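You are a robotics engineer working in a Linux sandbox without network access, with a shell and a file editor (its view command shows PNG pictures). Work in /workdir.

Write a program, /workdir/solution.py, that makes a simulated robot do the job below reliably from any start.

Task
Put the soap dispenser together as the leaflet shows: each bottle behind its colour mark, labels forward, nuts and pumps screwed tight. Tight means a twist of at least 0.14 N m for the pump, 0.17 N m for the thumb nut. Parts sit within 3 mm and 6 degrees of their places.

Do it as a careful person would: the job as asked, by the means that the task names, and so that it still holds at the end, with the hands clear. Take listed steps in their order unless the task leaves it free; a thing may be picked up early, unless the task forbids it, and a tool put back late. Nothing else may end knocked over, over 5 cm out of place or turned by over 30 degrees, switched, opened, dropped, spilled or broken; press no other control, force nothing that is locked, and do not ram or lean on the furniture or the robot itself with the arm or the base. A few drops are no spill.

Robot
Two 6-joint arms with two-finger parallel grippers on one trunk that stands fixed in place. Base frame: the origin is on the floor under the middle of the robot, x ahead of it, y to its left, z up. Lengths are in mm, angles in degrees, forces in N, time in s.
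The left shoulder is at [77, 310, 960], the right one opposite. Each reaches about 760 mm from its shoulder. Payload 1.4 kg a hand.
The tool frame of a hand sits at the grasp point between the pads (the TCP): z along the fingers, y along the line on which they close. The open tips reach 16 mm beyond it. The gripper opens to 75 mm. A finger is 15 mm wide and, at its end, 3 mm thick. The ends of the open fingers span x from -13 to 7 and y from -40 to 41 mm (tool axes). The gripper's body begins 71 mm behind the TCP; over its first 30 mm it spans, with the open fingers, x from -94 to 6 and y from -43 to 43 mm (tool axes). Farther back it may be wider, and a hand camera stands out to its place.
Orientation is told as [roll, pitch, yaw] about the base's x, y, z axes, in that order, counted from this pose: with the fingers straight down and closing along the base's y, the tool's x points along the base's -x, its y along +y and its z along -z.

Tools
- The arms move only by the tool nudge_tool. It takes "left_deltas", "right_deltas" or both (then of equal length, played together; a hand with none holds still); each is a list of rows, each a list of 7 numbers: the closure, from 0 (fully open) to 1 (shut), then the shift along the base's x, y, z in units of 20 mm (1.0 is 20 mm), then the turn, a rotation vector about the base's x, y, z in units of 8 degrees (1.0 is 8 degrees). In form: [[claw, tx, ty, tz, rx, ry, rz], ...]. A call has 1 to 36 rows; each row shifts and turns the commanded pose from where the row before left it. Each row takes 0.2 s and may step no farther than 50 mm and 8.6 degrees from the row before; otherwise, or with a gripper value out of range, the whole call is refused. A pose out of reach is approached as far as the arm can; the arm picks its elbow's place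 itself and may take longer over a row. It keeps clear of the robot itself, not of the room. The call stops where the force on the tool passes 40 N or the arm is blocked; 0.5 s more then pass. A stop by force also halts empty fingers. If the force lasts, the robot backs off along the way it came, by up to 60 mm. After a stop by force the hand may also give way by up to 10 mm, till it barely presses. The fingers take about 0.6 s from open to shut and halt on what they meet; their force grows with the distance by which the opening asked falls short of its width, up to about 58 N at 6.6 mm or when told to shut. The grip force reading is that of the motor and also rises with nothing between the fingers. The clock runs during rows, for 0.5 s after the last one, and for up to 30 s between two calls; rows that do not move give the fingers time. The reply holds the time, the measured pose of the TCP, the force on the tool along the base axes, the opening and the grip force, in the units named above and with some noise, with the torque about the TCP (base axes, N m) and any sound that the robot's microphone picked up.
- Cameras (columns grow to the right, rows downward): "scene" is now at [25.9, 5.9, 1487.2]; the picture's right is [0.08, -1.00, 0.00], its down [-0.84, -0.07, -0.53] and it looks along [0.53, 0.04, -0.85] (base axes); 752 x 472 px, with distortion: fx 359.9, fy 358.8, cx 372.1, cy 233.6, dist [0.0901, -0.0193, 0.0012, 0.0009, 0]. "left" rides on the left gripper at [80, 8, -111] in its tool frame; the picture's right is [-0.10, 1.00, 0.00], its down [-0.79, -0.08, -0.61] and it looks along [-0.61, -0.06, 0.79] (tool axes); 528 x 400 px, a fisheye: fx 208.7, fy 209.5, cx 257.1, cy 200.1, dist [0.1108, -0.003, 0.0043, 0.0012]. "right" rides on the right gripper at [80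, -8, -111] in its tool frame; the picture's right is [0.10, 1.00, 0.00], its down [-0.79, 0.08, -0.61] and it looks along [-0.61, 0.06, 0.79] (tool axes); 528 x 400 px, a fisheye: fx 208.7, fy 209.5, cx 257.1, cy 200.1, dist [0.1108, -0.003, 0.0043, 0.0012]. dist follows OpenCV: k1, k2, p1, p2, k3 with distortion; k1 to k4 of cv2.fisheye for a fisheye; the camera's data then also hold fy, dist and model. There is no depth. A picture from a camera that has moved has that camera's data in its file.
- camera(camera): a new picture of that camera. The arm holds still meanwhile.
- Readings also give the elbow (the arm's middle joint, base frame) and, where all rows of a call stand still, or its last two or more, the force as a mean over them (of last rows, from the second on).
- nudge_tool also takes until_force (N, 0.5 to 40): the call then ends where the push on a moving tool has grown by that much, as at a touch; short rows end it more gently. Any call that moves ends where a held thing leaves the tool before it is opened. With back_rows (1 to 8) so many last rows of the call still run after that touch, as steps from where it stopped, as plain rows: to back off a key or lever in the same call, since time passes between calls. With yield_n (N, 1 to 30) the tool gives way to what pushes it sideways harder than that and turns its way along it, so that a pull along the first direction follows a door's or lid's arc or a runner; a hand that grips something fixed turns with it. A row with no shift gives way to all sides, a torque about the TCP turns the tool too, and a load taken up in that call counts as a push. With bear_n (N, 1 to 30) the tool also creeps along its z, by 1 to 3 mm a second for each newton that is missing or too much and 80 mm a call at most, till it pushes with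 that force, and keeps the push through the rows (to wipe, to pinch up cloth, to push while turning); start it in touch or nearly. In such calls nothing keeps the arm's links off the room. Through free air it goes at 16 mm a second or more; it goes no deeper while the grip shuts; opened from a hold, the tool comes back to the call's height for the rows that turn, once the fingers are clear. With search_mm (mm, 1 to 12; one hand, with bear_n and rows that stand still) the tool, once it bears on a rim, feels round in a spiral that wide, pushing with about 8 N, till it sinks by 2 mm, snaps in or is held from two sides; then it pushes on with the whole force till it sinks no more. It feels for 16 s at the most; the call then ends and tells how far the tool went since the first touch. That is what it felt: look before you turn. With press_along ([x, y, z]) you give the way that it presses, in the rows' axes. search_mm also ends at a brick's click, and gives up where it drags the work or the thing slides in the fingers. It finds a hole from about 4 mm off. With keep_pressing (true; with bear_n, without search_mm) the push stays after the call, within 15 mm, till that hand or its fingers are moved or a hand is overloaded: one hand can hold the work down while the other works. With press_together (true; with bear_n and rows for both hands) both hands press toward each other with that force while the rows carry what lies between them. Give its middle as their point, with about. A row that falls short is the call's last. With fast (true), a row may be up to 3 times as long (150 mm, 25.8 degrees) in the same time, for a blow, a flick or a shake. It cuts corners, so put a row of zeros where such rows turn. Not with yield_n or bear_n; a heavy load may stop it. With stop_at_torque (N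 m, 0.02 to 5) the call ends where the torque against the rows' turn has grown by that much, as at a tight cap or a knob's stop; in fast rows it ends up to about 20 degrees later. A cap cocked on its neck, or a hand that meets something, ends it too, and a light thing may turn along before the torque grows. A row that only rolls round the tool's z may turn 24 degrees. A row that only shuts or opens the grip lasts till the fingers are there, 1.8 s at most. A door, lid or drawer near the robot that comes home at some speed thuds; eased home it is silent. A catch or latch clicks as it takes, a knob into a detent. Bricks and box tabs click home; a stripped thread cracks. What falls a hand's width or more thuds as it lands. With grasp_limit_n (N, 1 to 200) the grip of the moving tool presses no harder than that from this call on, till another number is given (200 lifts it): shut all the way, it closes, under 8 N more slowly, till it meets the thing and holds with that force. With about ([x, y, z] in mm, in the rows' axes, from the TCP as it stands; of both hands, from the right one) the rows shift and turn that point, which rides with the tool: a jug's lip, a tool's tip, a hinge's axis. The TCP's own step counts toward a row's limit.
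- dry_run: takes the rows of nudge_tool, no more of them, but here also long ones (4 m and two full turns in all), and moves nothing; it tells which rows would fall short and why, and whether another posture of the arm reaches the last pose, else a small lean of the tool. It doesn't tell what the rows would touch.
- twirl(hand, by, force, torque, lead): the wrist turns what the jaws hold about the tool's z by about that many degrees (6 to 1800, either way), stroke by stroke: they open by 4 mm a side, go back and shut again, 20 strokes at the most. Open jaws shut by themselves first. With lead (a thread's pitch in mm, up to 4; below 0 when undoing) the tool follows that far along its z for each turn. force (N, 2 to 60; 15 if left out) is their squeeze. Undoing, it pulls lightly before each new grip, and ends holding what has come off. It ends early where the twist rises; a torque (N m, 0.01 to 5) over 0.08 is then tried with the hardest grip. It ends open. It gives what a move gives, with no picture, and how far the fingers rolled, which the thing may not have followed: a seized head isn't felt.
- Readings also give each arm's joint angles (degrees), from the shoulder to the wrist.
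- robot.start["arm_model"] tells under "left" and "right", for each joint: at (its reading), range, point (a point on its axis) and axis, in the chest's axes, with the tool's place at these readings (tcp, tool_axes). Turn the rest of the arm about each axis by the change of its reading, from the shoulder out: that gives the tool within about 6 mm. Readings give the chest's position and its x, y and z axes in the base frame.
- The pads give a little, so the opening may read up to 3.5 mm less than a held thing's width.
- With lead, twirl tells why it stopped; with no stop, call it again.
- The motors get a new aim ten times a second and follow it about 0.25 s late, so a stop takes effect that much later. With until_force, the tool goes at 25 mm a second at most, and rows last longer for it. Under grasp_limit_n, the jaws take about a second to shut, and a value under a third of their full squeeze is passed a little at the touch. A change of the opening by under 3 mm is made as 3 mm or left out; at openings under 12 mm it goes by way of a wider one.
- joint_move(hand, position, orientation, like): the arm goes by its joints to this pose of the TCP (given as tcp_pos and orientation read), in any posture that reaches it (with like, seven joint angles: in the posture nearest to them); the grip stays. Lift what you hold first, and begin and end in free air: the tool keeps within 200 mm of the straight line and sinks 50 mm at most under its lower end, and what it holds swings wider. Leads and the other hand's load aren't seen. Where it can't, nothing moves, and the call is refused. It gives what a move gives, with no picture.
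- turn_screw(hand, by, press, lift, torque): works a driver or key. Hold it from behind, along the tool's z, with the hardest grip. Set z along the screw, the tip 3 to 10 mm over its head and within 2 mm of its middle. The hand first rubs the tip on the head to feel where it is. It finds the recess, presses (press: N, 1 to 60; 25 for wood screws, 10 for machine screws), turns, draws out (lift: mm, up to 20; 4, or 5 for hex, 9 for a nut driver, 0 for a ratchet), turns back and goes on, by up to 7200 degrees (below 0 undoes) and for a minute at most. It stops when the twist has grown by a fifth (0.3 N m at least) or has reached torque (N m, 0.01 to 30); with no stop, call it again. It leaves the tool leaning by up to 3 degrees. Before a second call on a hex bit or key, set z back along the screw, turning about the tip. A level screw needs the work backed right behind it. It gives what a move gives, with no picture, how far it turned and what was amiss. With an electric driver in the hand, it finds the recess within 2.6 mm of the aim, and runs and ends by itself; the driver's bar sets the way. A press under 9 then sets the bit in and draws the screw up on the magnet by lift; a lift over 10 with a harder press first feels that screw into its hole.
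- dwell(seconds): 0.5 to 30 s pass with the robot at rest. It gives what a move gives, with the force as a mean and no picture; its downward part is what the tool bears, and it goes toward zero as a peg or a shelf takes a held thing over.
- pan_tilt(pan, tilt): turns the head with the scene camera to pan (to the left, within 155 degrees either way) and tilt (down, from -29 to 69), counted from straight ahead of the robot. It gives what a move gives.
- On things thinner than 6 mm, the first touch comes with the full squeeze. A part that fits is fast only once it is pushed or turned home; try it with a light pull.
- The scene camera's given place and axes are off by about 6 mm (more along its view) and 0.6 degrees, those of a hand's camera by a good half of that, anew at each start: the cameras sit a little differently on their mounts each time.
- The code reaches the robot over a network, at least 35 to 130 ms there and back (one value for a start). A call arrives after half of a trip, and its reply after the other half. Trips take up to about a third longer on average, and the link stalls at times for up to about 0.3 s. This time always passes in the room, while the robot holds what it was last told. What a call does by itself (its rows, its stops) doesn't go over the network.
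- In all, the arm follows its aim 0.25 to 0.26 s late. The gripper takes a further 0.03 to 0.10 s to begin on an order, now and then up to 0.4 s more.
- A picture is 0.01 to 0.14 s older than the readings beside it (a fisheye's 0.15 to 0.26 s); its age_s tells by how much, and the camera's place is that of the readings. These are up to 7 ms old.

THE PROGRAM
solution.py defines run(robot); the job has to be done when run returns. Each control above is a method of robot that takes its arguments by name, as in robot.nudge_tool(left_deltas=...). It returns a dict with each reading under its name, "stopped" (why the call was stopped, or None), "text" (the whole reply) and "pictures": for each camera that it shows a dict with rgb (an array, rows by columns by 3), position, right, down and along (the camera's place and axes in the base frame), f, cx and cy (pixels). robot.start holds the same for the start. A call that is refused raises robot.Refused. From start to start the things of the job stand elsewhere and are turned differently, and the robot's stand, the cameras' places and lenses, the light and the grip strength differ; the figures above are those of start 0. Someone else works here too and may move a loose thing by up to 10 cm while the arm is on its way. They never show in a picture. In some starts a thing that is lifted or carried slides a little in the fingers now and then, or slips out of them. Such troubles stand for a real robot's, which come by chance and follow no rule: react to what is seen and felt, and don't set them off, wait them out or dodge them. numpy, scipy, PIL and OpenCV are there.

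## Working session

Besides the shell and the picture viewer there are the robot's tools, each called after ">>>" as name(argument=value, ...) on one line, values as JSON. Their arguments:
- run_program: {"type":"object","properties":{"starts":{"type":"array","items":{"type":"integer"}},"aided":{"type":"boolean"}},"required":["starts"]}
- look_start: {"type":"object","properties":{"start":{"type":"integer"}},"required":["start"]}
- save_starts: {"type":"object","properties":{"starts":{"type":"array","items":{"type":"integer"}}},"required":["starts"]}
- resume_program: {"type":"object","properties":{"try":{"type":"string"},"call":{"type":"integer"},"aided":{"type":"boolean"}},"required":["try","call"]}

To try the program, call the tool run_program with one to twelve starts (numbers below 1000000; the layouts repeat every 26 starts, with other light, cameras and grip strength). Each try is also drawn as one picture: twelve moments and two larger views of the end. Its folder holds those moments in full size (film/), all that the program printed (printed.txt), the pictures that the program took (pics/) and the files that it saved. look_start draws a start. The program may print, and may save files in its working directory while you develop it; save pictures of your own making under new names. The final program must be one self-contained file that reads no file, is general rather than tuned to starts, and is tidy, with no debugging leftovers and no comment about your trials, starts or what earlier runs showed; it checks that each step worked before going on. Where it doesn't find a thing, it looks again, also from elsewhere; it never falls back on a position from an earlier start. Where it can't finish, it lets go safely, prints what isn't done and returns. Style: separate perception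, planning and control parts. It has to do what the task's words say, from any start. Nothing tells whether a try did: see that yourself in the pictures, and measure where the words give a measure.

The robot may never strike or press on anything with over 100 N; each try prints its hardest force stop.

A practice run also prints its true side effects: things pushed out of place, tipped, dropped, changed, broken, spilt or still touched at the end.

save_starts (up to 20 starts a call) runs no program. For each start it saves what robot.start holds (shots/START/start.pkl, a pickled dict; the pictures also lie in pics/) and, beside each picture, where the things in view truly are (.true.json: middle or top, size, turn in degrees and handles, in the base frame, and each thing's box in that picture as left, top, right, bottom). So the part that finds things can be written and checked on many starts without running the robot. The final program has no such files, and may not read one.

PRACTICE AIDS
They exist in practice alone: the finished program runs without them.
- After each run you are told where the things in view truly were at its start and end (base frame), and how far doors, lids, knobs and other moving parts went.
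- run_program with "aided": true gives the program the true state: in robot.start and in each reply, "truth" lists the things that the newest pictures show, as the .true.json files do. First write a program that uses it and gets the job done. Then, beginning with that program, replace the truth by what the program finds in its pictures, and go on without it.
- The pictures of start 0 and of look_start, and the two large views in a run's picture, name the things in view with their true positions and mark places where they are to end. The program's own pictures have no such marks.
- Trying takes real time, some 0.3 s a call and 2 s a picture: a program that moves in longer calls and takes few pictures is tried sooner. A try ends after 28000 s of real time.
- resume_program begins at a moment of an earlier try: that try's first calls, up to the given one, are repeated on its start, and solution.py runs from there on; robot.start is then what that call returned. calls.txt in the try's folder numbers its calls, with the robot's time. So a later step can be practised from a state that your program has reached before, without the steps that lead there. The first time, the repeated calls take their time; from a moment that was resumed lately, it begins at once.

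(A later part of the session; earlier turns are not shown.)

>>> run_program(starts=[208,209,210,211,212,213,214,215,216,217,218,219], aided=false)

```text
start 208: the program ran to its end; ended at 2071 s after 903 calls; force stops 0; side effects: none; picture: runs/045_start208/film.png
truly, at the start (base frame, mm): dispenser holder middle [467.0, 77.0, 798.0], turned -64.0 degrees; shampoo refill bottle middle [546.0, 324.0, 806.0], turned -30.0 degrees; conditioner refill bottle middle [487.0, 420.0, 806.0], turned -119.0 degrees; body wash refill bottle middle [456.0, 303.0, 806.0], turned -143.0 degrees; lock plate middle [414.0, -154.0, 763.0], turned 6.0 degrees; drip pan middle [357.0, 403.0, 757.0], turned -83.0 degrees; pump middle [558.0, -134.0, 813.0], turned -84.0 degrees; pump middle [565.0, -204.0, 813.0], turned -84.0 degrees; pump middle [572.0, -274.0, 813.0], turned -84.0 degrees; thumb nut middle [373.0, -269.0, 756.0], turned -166.0 degrees; thumb nut middle [473.0, -277.0, 756.0], turned -61.0 degrees; note block middle [308.0, 585.0, 780.0], turned -86.0 degrees; bottle board middle [449.0, 390.0, 744.0], turned -83.0 degrees; steel cup middle [308.0, 680.0, 777.0], turned -90.0 degrees; green caddy middle [485.0, 630.0, 772.0], turned -90.0 degrees; pump board middle [456.0, -215.0, 780.0], turned -84.0 degrees
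truly, at the end (base frame, mm): dispenser holder middle [372.0, 88.0, 798.0], turned -69.0 degrees; shampoo refill bottle middle [373.0, 148.0, 809.0], turned -71.0 degrees; conditioner refill bottle middle [393.0, 96.0, 809.0], turned -71.0 degrees; body wash refill bottle middle [413.0, 44.0, 809.0], turned -71.0 degrees; lock plate middle [393.0, 95.0, 845.0], turned 111.0 degrees; drip pan middle [342.0, 76.0, 760.0], turned -69.0 degrees; pump middle [368.0, 146.0, 842.0], turned -70.0 degrees; pump middle [388.0, 94.0, 842.0], turned -72.0 degrees; pump middle [408.0, 42.0, 842.0], turned -68.0 degrees; thumb nut middle [355.0, 197.0, 854.0], turned -175.0 degrees; thumb nut middle [431.0, -5.0, 854.0], turned -159.0 degrees; note block middle [308.0, 585.0, 780.0], turned -86.0 degrees; steel cup middle [308.0, 680.0, 777.0], turned -90.0 degrees; green caddy middle [485.0, 630.0, 772.0], turned -90.0 degrees; bottle board middle [449.0, 390.0, 744.0], turned -83.0 degrees
The dispenser is put together.

start 209: the program ran to its end; ended at 2270 s after 1021 calls; force stops 0; side effects: none; picture: runs/045_start209/film.png
truly, at the start (base frame, mm): dispenser holder middle [429.0, 134.0, 798.0], turned -12.0 degrees; shampoo refill bottle middle [555.0, 401.0, 806.0], turned -81.0 degrees; conditioner refill bottle middle [479.0, 502.0, 806.0], turned -75.0 degrees; body wash refill bottle middle [444.0, 401.0, 806.0], turned -31.0 degrees; lock plate middle [413.0, -109.0, 763.0], turned 1.0 degrees; drip pan middle [351.0, 350.0, 757.0], turned 112.0 degrees; pump middle [559.0, -101.0, 813.0], turned -89.0 degrees; pump middle [560.0, -171.0, 813.0], turned -89.0 degrees; pump middle [561.0, -241.0, 813.0], turned -89.0 degrees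; thumb nut middle [351.0, -220.0, 756.0], turned -89.0 degrees; thumb nut middle [480.0, -223.0, 756.0], turned 111.0 degrees; note block middle [308.0, 635.0, 780.0], turned -86.0 degrees; bottle board middle [443.0, 439.0, 744.0], turned -81.0 degrees; steel cup middle [308.0, 730.0, 777.0], turned -90.0 degrees; green caddy middle [485.0, 680.0, 772.0], turned -90.0 degrees; pump board middle [450.0, -173.0, 780.0], turned -89.0 degrees
truly, at the end (base frame, mm): dispenser holder middle [379.0, 80.0, 798.0], turned -72.0 degrees; shampoo refill bottle middle [382.0, 140.0, 809.0], turned -74.0 degrees; conditioner refill bottle middle [399.0, 86.0, 809.0], turned -74.0 degrees; body wash refill bottle middle [417.0, 33.0, 809.0], turned -74.0 degrees; lock plate middle [399.0, 86.0, 845.0], turned -72.0 degrees; drip pan middle [347.0, 68.0, 760.0], turned -72.0 degrees; pump middle [411.0, 32.0, 842.0], turned -75.0 degrees; pump middle [377.0, 138.0, 842.0], turned -71.0 degrees; pump middle [394.0, 85.0, 842.0], turned -73.0 degrees; thumb nut middle [366.0, 189.0, 854.0], turned -65.0 degrees; thumb nut middle [433.0, -16.0, 854.0], turned 175.0 degrees; note block middle [308.0, 635.0, 780.0], turned -86.0 degrees; steel cup middle [308.0, 730.0, 777.0], turned -90.0 degrees; bottle board middle [443.0, 439.0, 744.0], turned -81.0 degrees; green caddy middle [485.0, 680.0, 772.0], turned -90.0 degrees
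Could not put the white bottle in: the left arm was stopped: stopped in row 5 (left hand): the held thing left the tool; the commanded pose is now the measured one.
The dispenser is put together.

start 210: the program ran to its end; ended at 2160 s after 923 calls; force stops 0; side effects: none; picture: runs/045_start210/film.png
truly, at the start (base frame, mm): dispenser holder middle [488.0, 132.0, 798.0], turned -49.0 degrees; shampoo refill bottle middle [555.0, 378.0, 806.0], turned -90.0 degrees; conditioner refill bottle middle [510.0, 488.0, 806.0], turned -90.0 degrees; body wash refill bottle middle [450.0, 378.0, 806.0], turned -90.0 degrees; lock plate middle [403.0, -86.0, 763.0], turned 2.0 degrees; drip pan middle [341.0, 449.0, 757.0], turned -52.0 degrees; pump middle [549.0, -77.0, 813.0], turned -88.0 degrees; pump middle [551.0, -147.0, 813.0], turned -88.0 degrees; pump middle [553.0, -217.0, 813.0], turned -88.0 degrees; thumb nut middle [342.0, -198.0, 756.0], turned -88.0 degrees; thumb nut middle [448.0, -180.0, 756.0], turned -81.0 degrees; note block middle [308.0, 635.0, 780.0], turned -86.0 degrees; pump board middle [441.0, -150.0, 780.0], turned -88.0 degrees; bottle board middle [450.0, 433.0, 744.0], turned -90.0 degrees; steel cup middle [308.0, 730.0, 777.0], turned -90.0 degrees; green caddy middle [485.0, 680.0, 772.0], turned -90.0 degrees
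truly, at the end (base frame, mm): dispenser holder middle [389.0, 62.0, 798.0], turned 0.0 degrees; shampoo refill bottle middle [334.0, 84.0, 809.0], turned -2.0 degrees; conditioner refill bottle middle [390.0, 84.0, 809.0], turned -2.0 degrees; body wash refill bottle middle [445.0, 83.0, 809.0], turned -2.0 degrees; lock plate middle [389.0, 83.0, 845.0], turned 0.0 degrees; drip pan middle [390.0, 28.0, 760.0], turned 0.0 degrees; pump middle [333.0, 78.0, 842.0], turned -3.0 degrees; pump middle [389.0, 78.0, 842.0], turned -3.0 degrees; pump middle [445.0, 78.0, 842.0], turned -1.0 degrees; thumb nut middle [498.0, 83.0, 854.0], turned -72.0 degrees; thumb nut middle [282.0, 84.0, 854.0], turned -134.0 degrees; note block middle [308.0, 635.0, 780.0], turned -86.0 degrees; steel cup middle [308.0, 730.0, 777.0], turned -90.0 degrees; bottle board middle [450.0, 433.0, 744.0], turned -90.0 degrees; green caddy middle [485.0, 680.0, 772.0], turned -90.0 degrees
Could not screw the second nut on: the second nut is not where it was.
Could not screw the second nut on: the second nut is not where it was.
The dispenser is put together.

start 211: the program ran to its end; ended at 1860 s after 842 calls; force stops 0; side effects: none; picture: runs/045_start211/film.png
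truly, at the start (base frame, mm): dispenser holder middle [370.0, 116.0, 798.0], turned 10.0 degrees; shampoo refill bottle middle [491.0, 391.0, 806.0], turned -98.0 degrees; conditioner refill bottle middle [463.0, 507.0, 806.0], turned -98.0 degrees; body wash refill bottle middle [388.0, 406.0, 806.0], turned -98.0 degrees; lock plate middle [375.0, -52.0, 763.0], turned -6.0 degrees; drip pan middle [302.0, 558.0, 757.0], turned -25.0 degrees; pump middle [520.0, -62.0, 813.0], turned -96.0 degrees; pump middle [513.0, -131.0, 813.0], turned -96.0 degrees; pump middle [506.0, -201.0, 813.0], turned -96.0 degrees; thumb nut middle [319.0, -176.0, 756.0], turned 133.0 degrees; thumb nut middle [431.0, -182.0, 756.0], turned -138.0 degrees; pump board middle [404.0, -120.0, 780.0], turned -96.0 degrees; bottle board middle [396.0, 461.0, 744.0], turned -98.0 degrees; leaflet middle [696.0, 217.0, 873.0], turned -92.0 degrees
truly, at the end (base frame, mm): dispenser holder middle [347.0, 93.0, 798.0], turned 4.0 degrees; shampoo refill bottle middle [289.0, 111.0, 809.0], turned 3.0 degrees; conditioner refill bottle middle [345.0, 115.0, 809.0], turned 3.0 degrees; body wash refill bottle middle [401.0, 119.0, 809.0], turned 3.0 degrees; lock plate middle [344.0, 115.0, 845.0], turned 4.0 degrees; drip pan middle [348.0, 60.0, 760.0], turned 4.0 degrees; pump middle [289.0, 106.0, 842.0], turned 2.0 degrees; pump middle [345.0, 110.0, 842.0], turned 0.0 degrees; pump middle [401.0, 114.0, 842.0], turned 3.0 degrees; thumb nut middle [237.0, 107.0, 854.0], turned 109.0 degrees; thumb nut middle [453.0, 123.0, 854.0], turned -160.0 degrees; note block middle [258.0, 685.0, 780.0], turned -86.0 degrees; steel cup middle [258.0, 780.0, 777.0], turned -90.0 degrees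; bottle board middle [396.0, 461.0, 744.0], turned -98.0 degrees; green caddy middle [435.0, 730.0, 772.0], turned -90.0 degrees
The dispenser is put together.

start 212: the program ran to its end; ended at 1870 s after 860 calls; force stops 0; side effects: none; picture: runs/045_start212/film.png
truly, at the start (base frame, mm): dispenser holder middle [488.0, 77.0, 798.0], turned 103.0 degrees; shampoo refill bottle middle [554.0, 325.0, 806.0], turned -91.0 degrees; conditioner refill bottle middle [512.0, 436.0, 806.0], turned -91.0 degrees; body wash refill bottle middle [449.0, 327.0, 806.0], turned -91.0 degrees; lock plate middle [429.0, -131.0, 763.0], turned -2.0 degrees; drip pan middle [341.0, 308.0, 757.0], turned -125.0 degrees; pump middle [575.0, -131.0, 813.0], turned -92.0 degrees; pump middle [572.0, -201.0, 813.0], turned -92.0 degrees; pump middle [570.0, -271.0, 813.0], turned -92.0 degrees; thumb nut middle [361.0, -239.0, 756.0], turned -92.0 degrees; thumb nut middle [459.0, -224.0, 756.0], turned -137.0 degrees; note block middle [308.0, 585.0, 780.0], turned -86.0 degrees; bottle board middle [451.0, 382.0, 744.0], turned -91.0 degrees; steel cup middle [308.0, 680.0, 777.0], turned -90.0 degrees; green caddy middle [485.0, 630.0, 772.0], turned -90.0 degrees; pump board middle [463.0, -197.0, 780.0], turned -92.0 degrees
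truly, at the end (base frame, mm): dispenser holder middle [410.0, 79.0, 798.0], turned 104.0 degrees; shampoo refill bottle middle [402.0, 19.0, 809.0], turned 102.0 degrees; conditioner refill bottle middle [388.0, 74.0, 809.0], turned 102.0 degrees; body wash refill bottle middle [375.0, 128.0, 809.0], turned 102.0 degrees; lock plate middle [389.0, 73.0, 845.0], turned 104.0 degrees; drip pan middle [442.0, 88.0, 760.0], turned 104.0 degrees; pump middle [407.0, 20.0, 842.0], turned 102.0 degrees; pump middle [380.0, 129.0, 842.0], turned 104.0 degrees; pump middle [394.0, 75.0, 842.0], turned 105.0 degrees; thumb nut middle [362.0, 178.0, 854.0], turned -69.0 degrees; thumb nut middle [415.0, -31.0, 854.0], turned -94.0 degrees; note block middle [308.0, 585.0, 780.0], turned -86.0 degrees; steel cup middle [308.0, 680.0, 777.0], turned -90.0 degrees; green caddy middle [485.0, 630.0, 772.0], turned -90.0 degrees; bottle board middle [451.0, 382.0, 744.0], turned -91.0 degrees
The dispenser is put together.

start 213: the program ran to its end; ended at 1933 s after 859 calls; force stops 0; side effects: none; picture: runs/045_start213/film.png
truly, at the start (base frame, mm): dispenser holder middle [374.0, 150.0, 798.0], turned 18.0 degrees; shampoo refill bottle middle [505.0, 444.0, 806.0], turned -87.0 degrees; conditioner refill bottle middle [452.0, 530.0, 806.0], turned -151.0 degrees; body wash refill bottle middle [405.0, 422.0, 806.0], turned -152.0 degrees; lock plate middle [355.0, -71.0, 763.0], turned 1.0 degrees; drip pan middle [290.0, 454.0, 757.0], turned 67.0 degrees; pump middle [500.0, -64.0, 813.0], turned -89.0 degrees; pump middle [501.0, -134.0, 813.0], turned -89.0 degrees; pump middle [503.0, -204.0, 813.0], turned -89.0 degrees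; thumb nut middle [293.0, -182.0, 756.0], turned -89.0 degrees; thumb nut middle [393.0, -189.0, 756.0], turned 67.0 degrees; note block middle [258.0, 685.0, 780.0], turned -86.0 degrees; bottle board middle [397.0, 493.0, 744.0], turned -87.0 degrees; steel cup middle [258.0, 780.0, 777.0], turned -90.0 degrees; green caddy middle [435.0, 730.0, 772.0], turned -90.0 degrees; pump board middle [392.0, -135.0, 780.0], turned -89.0 degrees
truly, at the end (base frame, mm): dispenser holder middle [341.0, 107.0, 798.0], turned 6.0 degrees; shampoo refill bottle middle [283.0, 123.0, 809.0], turned 5.0 degrees; conditioner refill bottle middle [339.0, 129.0, 809.0], turned 5.0 degrees; body wash refill bottle middle [394.0, 135.0, 809.0], turned 5.0 degrees; lock plate middle [339.0, 130.0, 845.0], turned 6.0 degrees; drip pan middle [344.0, 74.0, 760.0], turned 6.0 degrees; pump middle [283.0, 117.0, 842.0], turned 3.0 degrees; pump middle [339.0, 123.0, 842.0], turned 2.0 degrees; pump middle [395.0, 129.0, 842.0], turned 4.0 degrees; thumb nut middle [231.0, 117.0, 854.0], turned -137.0 degrees; thumb nut middle [446.0, 140.0, 854.0], turned 52.0 degrees; note block middle [258.0, 685.0, 780.0], turned -86.0 degrees; steel cup middle [258.0, 780.0, 777.0], turned -90.0 degrees; bottle board middle [397.0, 493.0, 744.0], turned -87.0 degrees; green caddy middle [435.0, 730.0, 772.0], turned -90.0 degrees
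The dispenser is put together.

start 214: the program ran to its end; ended at 2051 s after 922 calls; force stops 0; side effects: none; picture: runs/045_start214/film.png
truly, at the start (base frame, mm): dispenser holder middle [444.0, 137.0, 798.0], turned 175.0 degrees; shampoo refill bottle middle [487.0, 295.0, 806.0], turned -91.0 degrees; conditioner refill bottle middle [445.0, 406.0, 806.0], turned -91.0 degrees; body wash refill bottle middle [382.0, 297.0, 806.0], turned -91.0 degrees; lock plate middle [362.0, -69.0, 763.0], turned 5.0 degrees; drip pan middle [293.0, 418.0, 757.0], turned -89.0 degrees; pump middle [507.0, -53.0, 813.0], turned -85.0 degrees; pump middle [513.0, -122.0, 813.0], turned -85.0 degrees; pump middle [518.0, -192.0, 813.0], turned -85.0 degrees; thumb nut middle [344.0, -194.0, 756.0], turned -162.0 degrees; thumb nut middle [387.0, -178.0, 756.0], turned -85.0 degrees; pump board middle [404.0, -131.0, 780.0], turned -85.0 degrees; bottle board middle [383.0, 352.0, 744.0], turned -91.0 degrees; leaflet middle [728.0, 148.0, 873.0], turned -79.0 degrees; note block middle [258.0, 585.0, 780.0], turned -86.0 degrees
truly, at the end (base frame, mm): dispenser holder middle [386.0, 118.0, 798.0], turned 175.0 degrees; shampoo refill bottle middle [439.0, 91.0, 809.0], turned 173.0 degrees; conditioner refill bottle middle [384.0, 96.0, 809.0], turned 173.0 degrees; body wash refill bottle middle [328.0, 101.0, 809.0], turned 173.0 degrees; lock plate middle [383.0, 96.0, 845.0], turned -5.0 degrees; drip pan middle [388.0, 151.0, 760.0], turned -5.0 degrees; pump middle [384.0, 101.0, 842.0], turned 174.0 degrees; pump middle [440.0, 96.0, 842.0], turned 173.0 degrees; pump middle [328.0, 106.0, 842.0], turned 175.0 degrees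; thumb nut middle [491.0, 86.0, 854.0], turned -147.0 degrees; thumb nut middle [276.0, 105.0, 854.0], turned -87.0 degrees; note block middle [258.0, 585.0, 780.0], turned -86.0 degrees; steel cup middle [258.0, 680.0, 777.0], turned -90.0 degrees; green caddy middle [435.0, 630.0, 772.0], turned -90.0 degrees; bottle board middle [383.0, 352.0, 744.0], turned -91.0 degrees
The dispenser is put together.

start 215: the program ran to its end; ended at 1980 s after 909 calls; force stops 0; side effects: none; picture: runs/045_start215/film.png
truly, at the start (base frame, mm): dispenser holder middle [399.0, 183.0, 798.0], turned -159.0 degrees; shampoo refill bottle middle [497.0, 408.0, 806.0], turned -85.0 degrees; conditioner refill bottle middle [437.0, 484.0, 806.0], turned 108.0 degrees; body wash refill bottle middle [392.0, 399.0, 806.0], turned -85.0 degrees; lock plate middle [369.0, -52.0, 763.0], turned -3.0 degrees; drip pan middle [358.0, 559.0, 757.0], turned 10.0 degrees; pump middle [514.0, -56.0, 813.0], turned -93.0 degrees; pump middle [510.0, -126.0, 813.0], turned -93.0 degrees; pump middle [506.0, -195.0, 813.0], turned -93.0 degrees; thumb nut middle [298.0, -158.0, 756.0], turned -93.0 degrees; thumb nut middle [383.0, -145.0, 756.0], turned -27.0 degrees; bottle board middle [388.0, 454.0, 744.0], turned -85.0 degrees; note block middle [258.0, 685.0, 780.0], turned -86.0 degrees; steel cup middle [258.0, 780.0, 777.0], turned -90.0 degrees; green caddy middle [435.0, 730.0, 772.0], turned -90.0 degrees; pump board middle [401.0, -119.0, 780.0], turned -93.0 degrees
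truly, at the end (base frame, mm): dispenser holder middle [352.0, 123.0, 798.0], turned -171.0 degrees; shampoo refill bottle middle [411.0, 110.0, 809.0], turned -173.0 degrees; conditioner refill bottle middle [355.0, 102.0, 809.0], turned -173.0 degrees; body wash refill bottle middle [300.0, 93.0, 809.0], turned -173.0 degrees; lock plate middle [355.0, 102.0, 845.0], turned 9.0 degrees; drip pan middle [348.0, 156.0, 760.0], turned 8.0 degrees; pump middle [299.0, 99.0, 842.0], turned -174.0 degrees; pump middle [355.0, 107.0, 842.0], turned -172.0 degrees; pump middle [410.0, 115.0, 842.0], turned -173.0 degrees; thumb nut middle [462.0, 118.0, 854.0], turned 68.0 degrees; thumb nut middle [249.0, 85.0, 854.0], turned 4.0 degrees; note block middle [258.0, 685.0, 780.0], turned -86.0 degrees; steel cup middle [258.0, 780.0, 777.0], turned -90.0 degrees; bottle board middle [388.0, 454.0, 744.0], turned -85.0 degrees; green caddy middle [435.0, 730.0, 772.0], turned -90.0 degrees
The dispenser is put together.

start 216: the program ran to its end; ended at 1893 s after 858 calls; force stops 0; side effects: none; picture: runs/045_start216/film.png
truly, at the start (base frame, mm): dispenser holder middle [490.0, 79.0, 798.0], turned -13.0 degrees; shampoo refill bottle middle [545.0, 291.0, 806.0], turned -3.0 degrees; conditioner refill bottle middle [488.0, 394.0, 806.0], turned -78.0 degrees; body wash refill bottle middle [452.0, 274.0, 806.0], turned -78.0 degrees; lock plate middle [419.0, -104.0, 763.0], turned -2.0 degrees; drip pan middle [344.0, 379.0, 757.0], turned 132.0 degrees; pump middle [565.0, -105.0, 813.0], turned -92.0 degrees; pump middle [562.0, -175.0, 813.0], turned -92.0 degrees; pump middle [559.0, -245.0, 813.0], turned -92.0 degrees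; thumb nut middle [363.0, -223.0, 756.0], turned -72.0 degrees; thumb nut middle [478.0, -217.0, 756.0], turned 134.0 degrees; note block middle [308.0, 535.0, 780.0], turned -86.0 degrees; pump board middle [453.0, -171.0, 780.0], turned -92.0 degrees; steel cup middle [308.0, 630.0, 777.0], turned -90.0 degrees; green caddy middle [485.0, 580.0, 772.0], turned -90.0 degrees; bottle board middle [441.0, 328.0, 744.0], turned -78.0 degrees
truly, at the end (base frame, mm): dispenser holder middle [387.0, 51.0, 798.0], turned 14.0 degrees; shampoo refill bottle middle [327.0, 59.0, 809.0], turned 12.0 degrees; conditioner refill bottle middle [382.0, 72.0, 809.0], turned 12.0 degrees; body wash refill bottle middle [436.0, 85.0, 809.0], turned 12.0 degrees; lock plate middle [381.0, 71.0, 845.0], turned 13.0 degrees; drip pan middle [394.0, 18.0, 760.0], turned -167.0 degrees; pump middle [328.0, 54.0, 842.0], turned 12.0 degrees; pump middle [437.0, 80.0, 842.0], turned 13.0 degrees; pump middle [383.0, 67.0, 842.0], turned 15.0 degrees; thumb nut middle [277.0, 47.0, 854.0], turned -39.0 degrees; thumb nut middle [487.0, 97.0, 854.0], turned -167.0 degrees; note block middle [308.0, 535.0, 780.0], turned -86.0 degrees; steel cup middle [308.0, 630.0, 777.0], turned -90.0 degrees; green caddy middle [485.0, 580.0, 772.0], turned -90.0 degrees; bottle board middle [441.0, 328.0, 744.0], turned -78.0 degrees
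The dispenser is put together.

start 217: the program ran to its end; ended at 2079 s after 894 calls; force stops 0; side effects: none; picture: runs/045_start217/film.png
truly, at the start (base frame, mm): dispenser holder middle [343.0, 160.0, 798.0], turned 177.0 degrees; shampoo refill bottle middle [479.0, 389.0, 806.0], turned -98.0 degrees; conditioner refill bottle middle [435.0, 489.0, 806.0], turned 127.0 degrees; body wash refill bottle middle [375.0, 403.0, 806.0], turned -98.0 degrees; lock plate middle [374.0, 26.0, 763.0], turned -1.0 degrees; drip pan middle [315.0, 485.0, 757.0], turned 82.0 degrees; pump middle [520.0, 28.0, 813.0], turned -91.0 degrees; pump middle [518.0, -42.0, 813.0], turned -91.0 degrees; pump middle [517.0, -112.0, 813.0], turned -91.0 degrees; thumb nut middle [327.0, -101.0, 756.0], turned -139.0 degrees; thumb nut middle [403.0, -83.0, 756.0], turned -100.0 degrees; bottle board middle [382.0, 458.0, 744.0], turned -98.0 degrees; pump board middle [409.0, -40.0, 780.0], turned -91.0 degrees; leaflet middle [689.0, 158.0, 873.0], turned -91.0 degrees
truly, at the end (base frame, mm): dispenser holder middle [343.0, 160.0, 798.0], turned 177.0 degrees; shampoo refill bottle middle [398.0, 135.0, 809.0], turned 175.0 degrees; conditioner refill bottle middle [342.0, 138.0, 809.0], turned 175.0 degrees; body wash refill bottle middle [286.0, 142.0, 809.0], turned 175.0 degrees; lock plate middle [342.0, 138.0, 845.0], turned -3.0 degrees; drip pan middle [346.0, 194.0, 760.0], turned -3.0 degrees; pump middle [343.0, 144.0, 842.0], turned 176.0 degrees; pump middle [286.0, 147.0, 842.0], turned 178.0 degrees; pump middle [398.0, 141.0, 842.0], turned 177.0 degrees; thumb nut middle [234.0, 145.0, 854.0], turned -115.0 degrees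; thumb nut middle [450.0, 132.0, 854.0], turned 112.0 degrees; note block middle [258.0, 685.0, 780.0], turned -86.0 degrees; bottle board middle [382.0, 458.0, 744.0], turned -98.0 degrees; green caddy middle [435.0, 730.0, 772.0], turned -90.0 degrees
Could not screw the second nut on: the second nut is not where it was.
The dispenser is put together.

start 218: the program ran to its end; ended at 2188 s after 944 calls; force stops 0; side effects: none; picture: runs/045_start218/film.png
truly, at the start (base frame, mm): dispenser holder middle [424.0, 174.0, 798.0], turned 28.0 degrees; shampoo refill bottle middle [553.0, 381.0, 806.0], turned -92.0 degrees; conditioner refill bottle middle [511.0, 492.0, 806.0], turned -92.0 degrees; body wash refill bottle middle [448.0, 384.0, 806.0], turned -92.0 degrees; lock plate middle [395.0, -109.0, 763.0], turned 6.0 degrees; drip pan middle [358.0, 536.0, 757.0], turned 166.0 degrees; pump middle [539.0, -90.0, 813.0], turned -84.0 degrees; pump middle [546.0, -159.0, 813.0], turned -84.0 degrees; pump middle [553.0, -229.0, 813.0], turned -84.0 degrees; thumb nut middle [379.0, -219.0, 756.0], turned 140.0 degrees; thumb nut middle [471.0, -224.0, 756.0], turned -15.0 degrees; note block middle [308.0, 635.0, 780.0], turned -86.0 degrees; bottle board middle [450.0, 439.0, 744.0], turned -92.0 degrees; steel cup middle [308.0, 730.0, 777.0], turned -90.0 degrees; green caddy middle [485.0, 680.0, 772.0], turned -90.0 degrees; pump board middle [437.0, -170.0, 780.0], turned -84.0 degrees
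truly, at the end (base frame, mm): dispenser holder middle [390.0, 51.0, 798.0], turned 17.0 degrees; shampoo refill bottle middle [330.0, 55.0, 809.0], turned 16.0 degrees; conditioner refill bottle middle [383.0, 72.0, 809.0], turned 16.0 degrees; body wash refill bottle middle [436.0, 89.0, 809.0], turned 16.0 degrees; lock plate middle [383.0, 73.0, 845.0], turned 17.0 degrees; drip pan middle [400.0, 20.0, 760.0], turned 18.0 degrees; pump middle [385.0, 67.0, 842.0], turned 18.0 degrees; pump middle [438.0, 83.0, 842.0], turned 15.0 degrees; pump middle [331.0, 50.0, 842.0], turned 17.0 degrees; thumb nut middle [486.0, 104.0, 854.0], turned -158.0 degrees; thumb nut middle [280.0, 40.0, 854.0], turned -123.0 degrees; note block middle [308.0, 635.0, 780.0], turned -86.0 degrees; steel cup middle [308.0, 730.0, 777.0], turned -90.0 degrees; bottle board middle [450.0, 439.0, 744.0], turned -92.0 degrees; green caddy middle [485.0, 680.0, 772.0], turned -90.0 degrees
Could not put the lock plate on: the right arm was stopped: stopped in row 6 (right hand): the held thing left the tool; the commanded pose is now the measured one.
Could not put the drip pan in: there is no clear way for the left arm.
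The dispenser is put together.

start 219: the program ran to its end; ended at 2172 s after 945 calls; force stops 0; side effects: none; picture: runs/045_start219/film.png
truly, at the start (base frame, mm): dispenser holder middle [484.0, 7.0, 798.0], turned -76.0 degrees; shampoo refill bottle middle [509.0, 284.0, 806.0], turned -88.0 degrees; conditioner refill bottle middle [460.0, 392.0, 806.0], turned -88.0 degrees; body wash refill bottle middle [422.0, 272.0, 806.0], turned 117.0 degrees; lock plate middle [363.0, -198.0, 763.0], turned -4.0 degrees; drip pan middle [310.0, 246.0, 757.0], turned 125.0 degrees; pump middle [508.0, -203.0, 813.0], turned -94.0 degrees; pump middle [504.0, -273.0, 813.0], turned -94.0 degrees; pump middle [499.0, -343.0, 813.0], turned -94.0 degrees; thumb nut middle [291.0, -303.0, 756.0], turned -94.0 degrees; thumb nut middle [371.0, -309.0, 756.0], turned -94.0 degrees; note block middle [258.0, 535.0, 780.0], turned -86.0 degrees; bottle board middle [402.0, 335.0, 744.0], turned -88.0 degrees; green caddy middle [435.0, 580.0, 772.0], turned -90.0 degrees; steel cup middle [258.0, 630.0, 777.0], turned -90.0 degrees; pump board middle [394.0, -265.0, 780.0], turned -94.0 degrees
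truly, at the end (base frame, mm): dispenser holder middle [335.0, 40.0, 798.0], turned -88.0 degrees; shampoo refill bottle middle [355.0, 96.0, 809.0], turned -90.0 degrees; conditioner refill bottle middle [357.0, 40.0, 809.0], turned -90.0 degrees; body wash refill bottle middle [358.0, -16.0, 809.0], turned -90.0 degrees; lock plate middle [357.0, 40.0, 845.0], turned 91.0 degrees; drip pan middle [301.0, 38.0, 760.0], turned 92.0 degrees; pump middle [349.0, 96.0, 842.0], turned -87.0 degrees; pump middle [351.0, 40.0, 842.0], turned -86.0 degrees; pump middle [353.0, -16.0, 842.0], turned -87.0 degrees; thumb nut middle [353.0, 148.0, 854.0], turned 76.0 degrees; thumb nut middle [360.0, -68.0, 854.0], turned -92.0 degrees; note block middle [258.0, 535.0, 780.0], turned -86.0 degrees; steel cup middle [258.0, 630.0, 777.0], turned -90.0 degrees; green caddy middle [435.0, 580.0, 772.0], turned -90.0 degrees; bottle board middle [402.0, 335.0, 744.0], turned -88.0 degrees; pump board middle [394.0, -265.0, 780.0], turned -94.0 degrees
Could not screw the second nut on: the second nut is not where it was.
The dispenser is put together.
```

```bash
cd /workdir && md5sum solution.py tmp/final_a.py runs/045_start208/solution.py && cat > tmp/end45.py <<'E'
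import numpy as np
# holder, orange, white, green, plate, pan, 3 pumps, 2 nuts : x, y, z, yaw (as reported at the end of each try)
D={208:[(372,88,798,-69),(373,148,809,-71),(393,96,809,-71),(413,44,809,-71),(393,95,845,111),(342,76,760,-69),(368,146,842,-70),(388,94,842,-72),(408,42,842,-68),(355,197,854,0),(431,-5,854,0)],
209:[(379,80,798,-72),(382,140,809,-74),(399,86,809,-74),(417,33,809,-74),(399,86,845,-72),(347,68,760,-72),(411,32,842,-75),(377,138,842,-71),(394,85,842,-73),(366,189,854,0),(433,-16,854,0)],
210:[(389,62,798,0),(334,84,809,-2),(390,84,809,-2),(445,83,809,-2),(389,83,845,0),(390,28,760,0),(333,78,842,-3),(389,78,842,-3),(445,78,842,-1),(498,83,854,0),(282,84,854,0)],
211:[(347,93,798,4),(289,111,809,3),(345,115,809,3),(401,119,809,3),(344,115,845,4),(348,60,760,4),(289,106,842,2),(345,110,842,0),(401,114,842,3),(237,107,854,0),(453,123,854,0)],
212:[(410,79,798,104),(402,19,809,102),(388,74,809,102),(375,128,809,102),(389,73,845,104),(442,88,760,104),(407,20,842,102),(380,129,842,104),(394,75,842,105),(362,178,854,0),(415,-31,854,0)],
213:[(341,107,798,6),(283,123,809,5),(339,129,809,5),(394,135,809,5),(339,130,845,6),(344,74,760,6),(283,117,842,3),(339,123,842,2),(395,129,842,4),(231,117,854,0),(446,140,854,0)],
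214:[(386,118,798,175),(439,91,809,173),(384,96,809,173),(328,101,809,173),(383,96,845,-5),(388,151,760,-5),(384,101,842,174),(440,96,842,173),(328,106,842,175),(491,86,854,0),(276,105,854,0)],
215:[(352,123,798,-171),(411,110,809,-173),(355,102,809,-173),(300,93,809,-173),(355,102,845,9),(348,156,760,8),(299,99,842,-174),(355,107,842,-172),(410,115,842,-173),(462,118,854,0),(249,85,854,0)],
216:[(387,51,798,14),(327,59,809,12),(382,72,809,12),(436,85,809,12),(381,71,845,13),(394,18,760,-167),(328,54,842,12),(437,80,842,13),(383,67,842,15),(277,47,854,0),(487,97,854,0)],
217:[(343,160,798,177),(398,135,809,175),(342,138,809,175),(286,142,809,175),(342,138,845,-3),(346,194,760,-3),(343,144,842,176),(286,147,842,178),(398,141,842,177),(234,145,854,0),(450,132,854,0)],
218:[(390,51,798,17),(330,55,809,16),(383,72,809,16),(436,89,809,16),(383,73,845,17),(400,20,760,18),(385,67,842,18),(438,83,842,15),(331,50,842,17),(486,104,854,0),(280,40,854,0)],
219:[(335,40,798,-88),(355,96,809,-90),(357,40,809,-90),(358,-16,809,-90),(357,40,845,91),(301,38,760,92),(349,96,842,-87),(351,40,842,-86),(353,-16,842,-87),(353,148,854,0),(360,-68,854,0)]}
start={208:(467,77,-64),209:(429,134,-12),210:(488,132,-49),211:(370,116,10),212:(488,77,103),213:(374,150,18),214:(444,137,175),215:(399,183,-159),216:(490,79,-13),217:(343,160,177),218:(424,174,28),219:(484,7,-76)}
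wrap=lambda a,p=360:(a+p/2)%p-p/2
for s,R in D.items():
    R=np.array(R,float);h=R[0];c,n=np.cos(np.radians(h[3])),np.sin(np.radians(h[3]))
    L=(R[1:,:2]-h[:2])@np.array([[c,-n],[n,c]])
    goal=np.array([(-56,22),(0,22),(56,22),(0,22),(0,-33)]+[(56*round(x/56),16.5) for x in L[5:8,0]]+[(108*np.sign(x),22) for x in L[8:,0]])
    e=np.linalg.norm(L-goal,axis=1);y=abs(wrap(R[1:9,3]-h[3],np.array([360,360,360,180,180,360,360,360])))
    print(s,'max mm %.1f'%e.max(),'max deg',y.max(),'z ok',(R[1:,2]==[809]*3+[845,760]+[842]*3+[854]*2).all(),'pumps',sorted(goal[5:8,0]),'| holder moved %.0f mm %.0f deg'%(np.hypot(*(h[:2]-start[s][:2])),abs(wrap(h[3]-start[s][2]))))
E
python3 tmp/end45.py; ls runs/045_start218; ls runs/045_start218/film
```

```text
ccbc4f207cc60646910d075762130d08  solution.py
ccbc4f207cc60646910d075762130d08  tmp/final_a.py
ccbc4f207cc60646910d075762130d08  runs/045_start208/solution.py
208 max mm 1.2 max deg 3.0 z ok True pumps [np.float64(-56.0), np.float64(0.0), np.float64(56.0)] | holder moved 96 mm 5 deg
209 max mm 1.9 max deg 3.0 z ok True pumps [np.float64(-56.0), np.float64(0.0), np.float64(56.0)] | holder moved 74 mm 60 deg
210 max mm 1.4 max deg 3.0 z ok True pumps [np.float64(-56.0), np.float64(0.0), np.float64(56.0)] | holder moved 121 mm 49 deg
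211 max mm 1.5 max deg 4.0 z ok True pumps [np.float64(-56.0), np.float64(0.0), np.float64(56.0)] | holder moved 33 mm 6 deg
212 max mm 1.0 max deg 2.0 z ok True pumps [np.float64(-56.0), np.float64(0.0), np.float64(56.0)] | holder moved 78 mm 1 deg
213 max mm 1.2 max deg 4.0 z ok True pumps [np.float64(-56.0), np.float64(0.0), np.float64(56.0)] | holder moved 54 mm 12 deg
214 max mm 1.1 max deg 2.0 z ok True pumps [np.float64(-56.0), np.float64(0.0), np.float64(56.0)] | holder moved 61 mm 0 deg
215 max mm 1.2 max deg 3.0 z ok True pumps [np.float64(-56.0), np.float64(0.0), np.float64(56.0)] | holder moved 76 mm 12 deg
216 max mm 1.6 max deg 2.0 z ok True pumps [np.float64(-56.0), np.float64(0.0), np.float64(56.0)] | holder moved 107 mm 27 deg
217 max mm 1.6 max deg 2.0 z ok True pumps [np.float64(-56.0), np.float64(0.0), np.float64(56.0)] | holder moved 0 mm 0 deg
218 max mm 1.3 max deg 2.0 z ok True pumps [np.float64(-56.0), np.float64(0.0), np.float64(56.0)] | holder moved 128 mm 11 deg
219 max mm 1.3 max deg 2.0 z ok True pumps [np.float64(-56.0), np.float64(0.0), np.float64(56.0)] | holder moved 153 mm 12 deg
calls.txt
film
film.png
pics
printed.txt
solution.py
00_0s.png
01_81s.png
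02_152s.png
03_218s.png
04_353s.png
05_547s.png
06_837s.png
07_1097s.png
08_1360s.png
09_1591s.png
10_1955s.png
11_2188s.png
```

View /workdir/runs/045_start218/film.png

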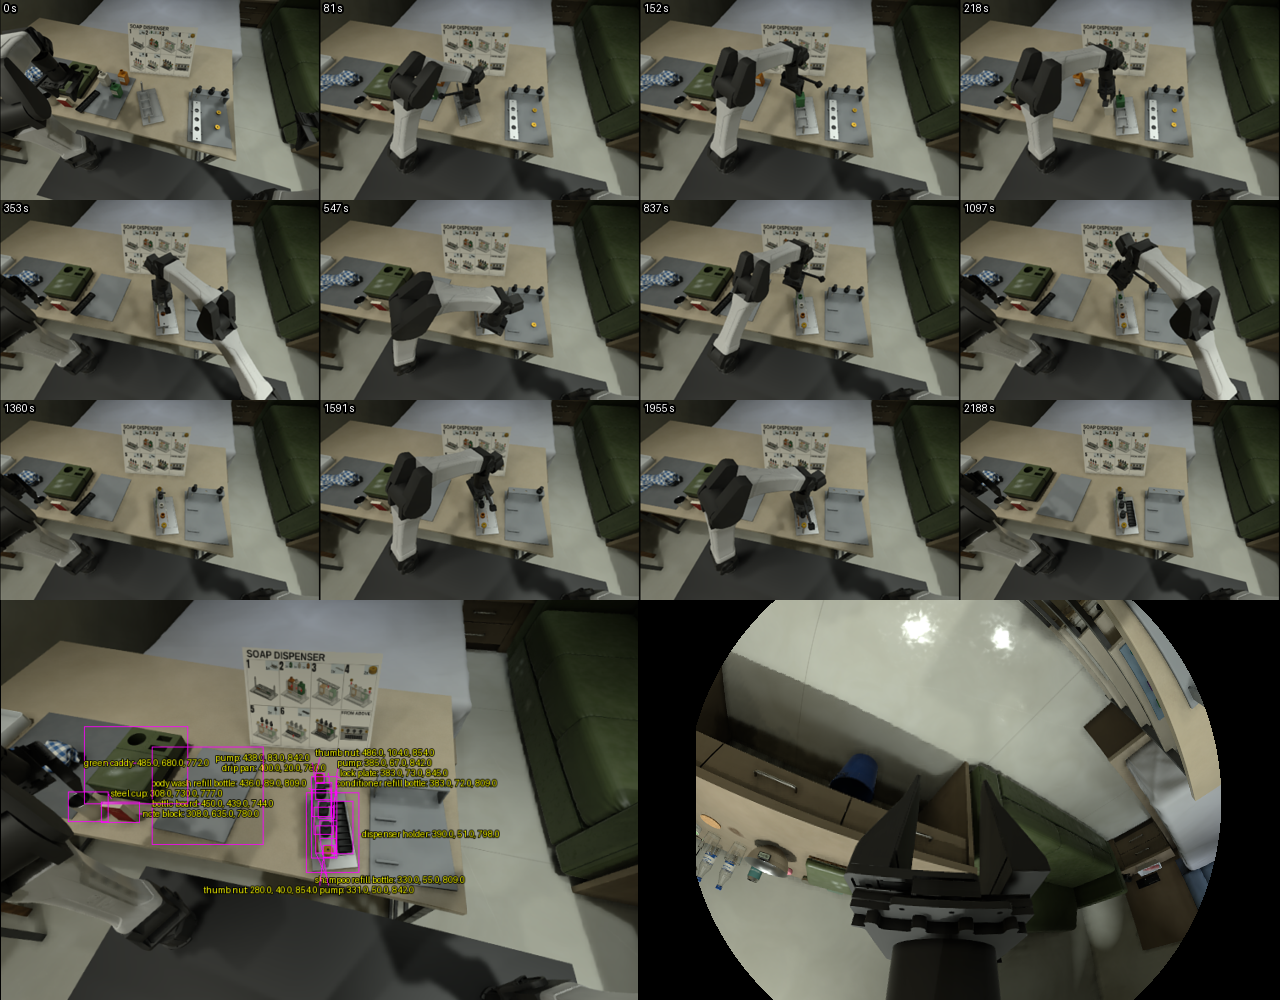

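```bash
cd /workdir && for s in 209 218 210 217 219; do echo "== $s"; ls runs/045_start$s/pics | grep -v json | grep scene | tr '\n' ' '; echo; grep -c . runs/045_start$s/calls.txt; grep -i "stop" runs/045_start$s/calls.txt | head; done; ls runs/045_start209/pics | head -8
```

```text
== 209
000_scene.png 005_scene.png 094_scene.png 095_scene.png 1082_scene.png 133_scene.png 
1021
== 218
000_scene.png 005_scene.png 1004_scene.png 176_scene.png 177_scene.png 972_scene.png 
944
== 210
000_scene.png 005_scene.png 023_scene.png 323_scene.png 324_scene.png 339_scene.png 345_scene.png 346_scene.png 363_scene.png 365_scene.png 367_scene.png 983_scene.png 
923
== 217
000_scene.png 006_scene.png 024_scene.png 026_scene.png 028_scene.png 303_scene.png 304_scene.png 321_scene.png 323_scene.png 325_scene.png 326_scene.png 340_scene.png 952_scene.png 
894
== 219
000_scene.png 005_scene.png 1006_scene.png 346_scene.png 347_scene.png 378_scene.png 
944
000_left.json
000_left.png
000_right.json
000_right.png
000_scene.json
000_scene.png
005_scene.json
005_scene.png
```

```bash
cd /workdir && python3 - <<'E'
import cv2,numpy as np
items=[(209,'005'),(209,'094'),(209,'133'),(218,'005'),(218,'176'),(218,'972'),(210,'005'),(210,'323'),(210,'345'),(217,'006'),(217,'303'),(217,'340'),(219,'005'),(219,'346'),(219,'378')]
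ims=[]
for s,n in items:
    im=cv2.imread(f'runs/045_start{s}/pics/{n}_scene.png')[140:400,170:650].astype(np.float32)
    im=np.clip(im*(150/np.median(im)),0,255).astype(np.uint8)
    cv2.putText(im,f'{s}:{n}',(4,16),0,.55,(0,255,255),2);ims.append(im)
cv2.imwrite('tmp/a.png',np.vstack([np.hstack(ims[i:i+3]) for i in range(0,15,3)]))
E
```

```text
(no output)
```

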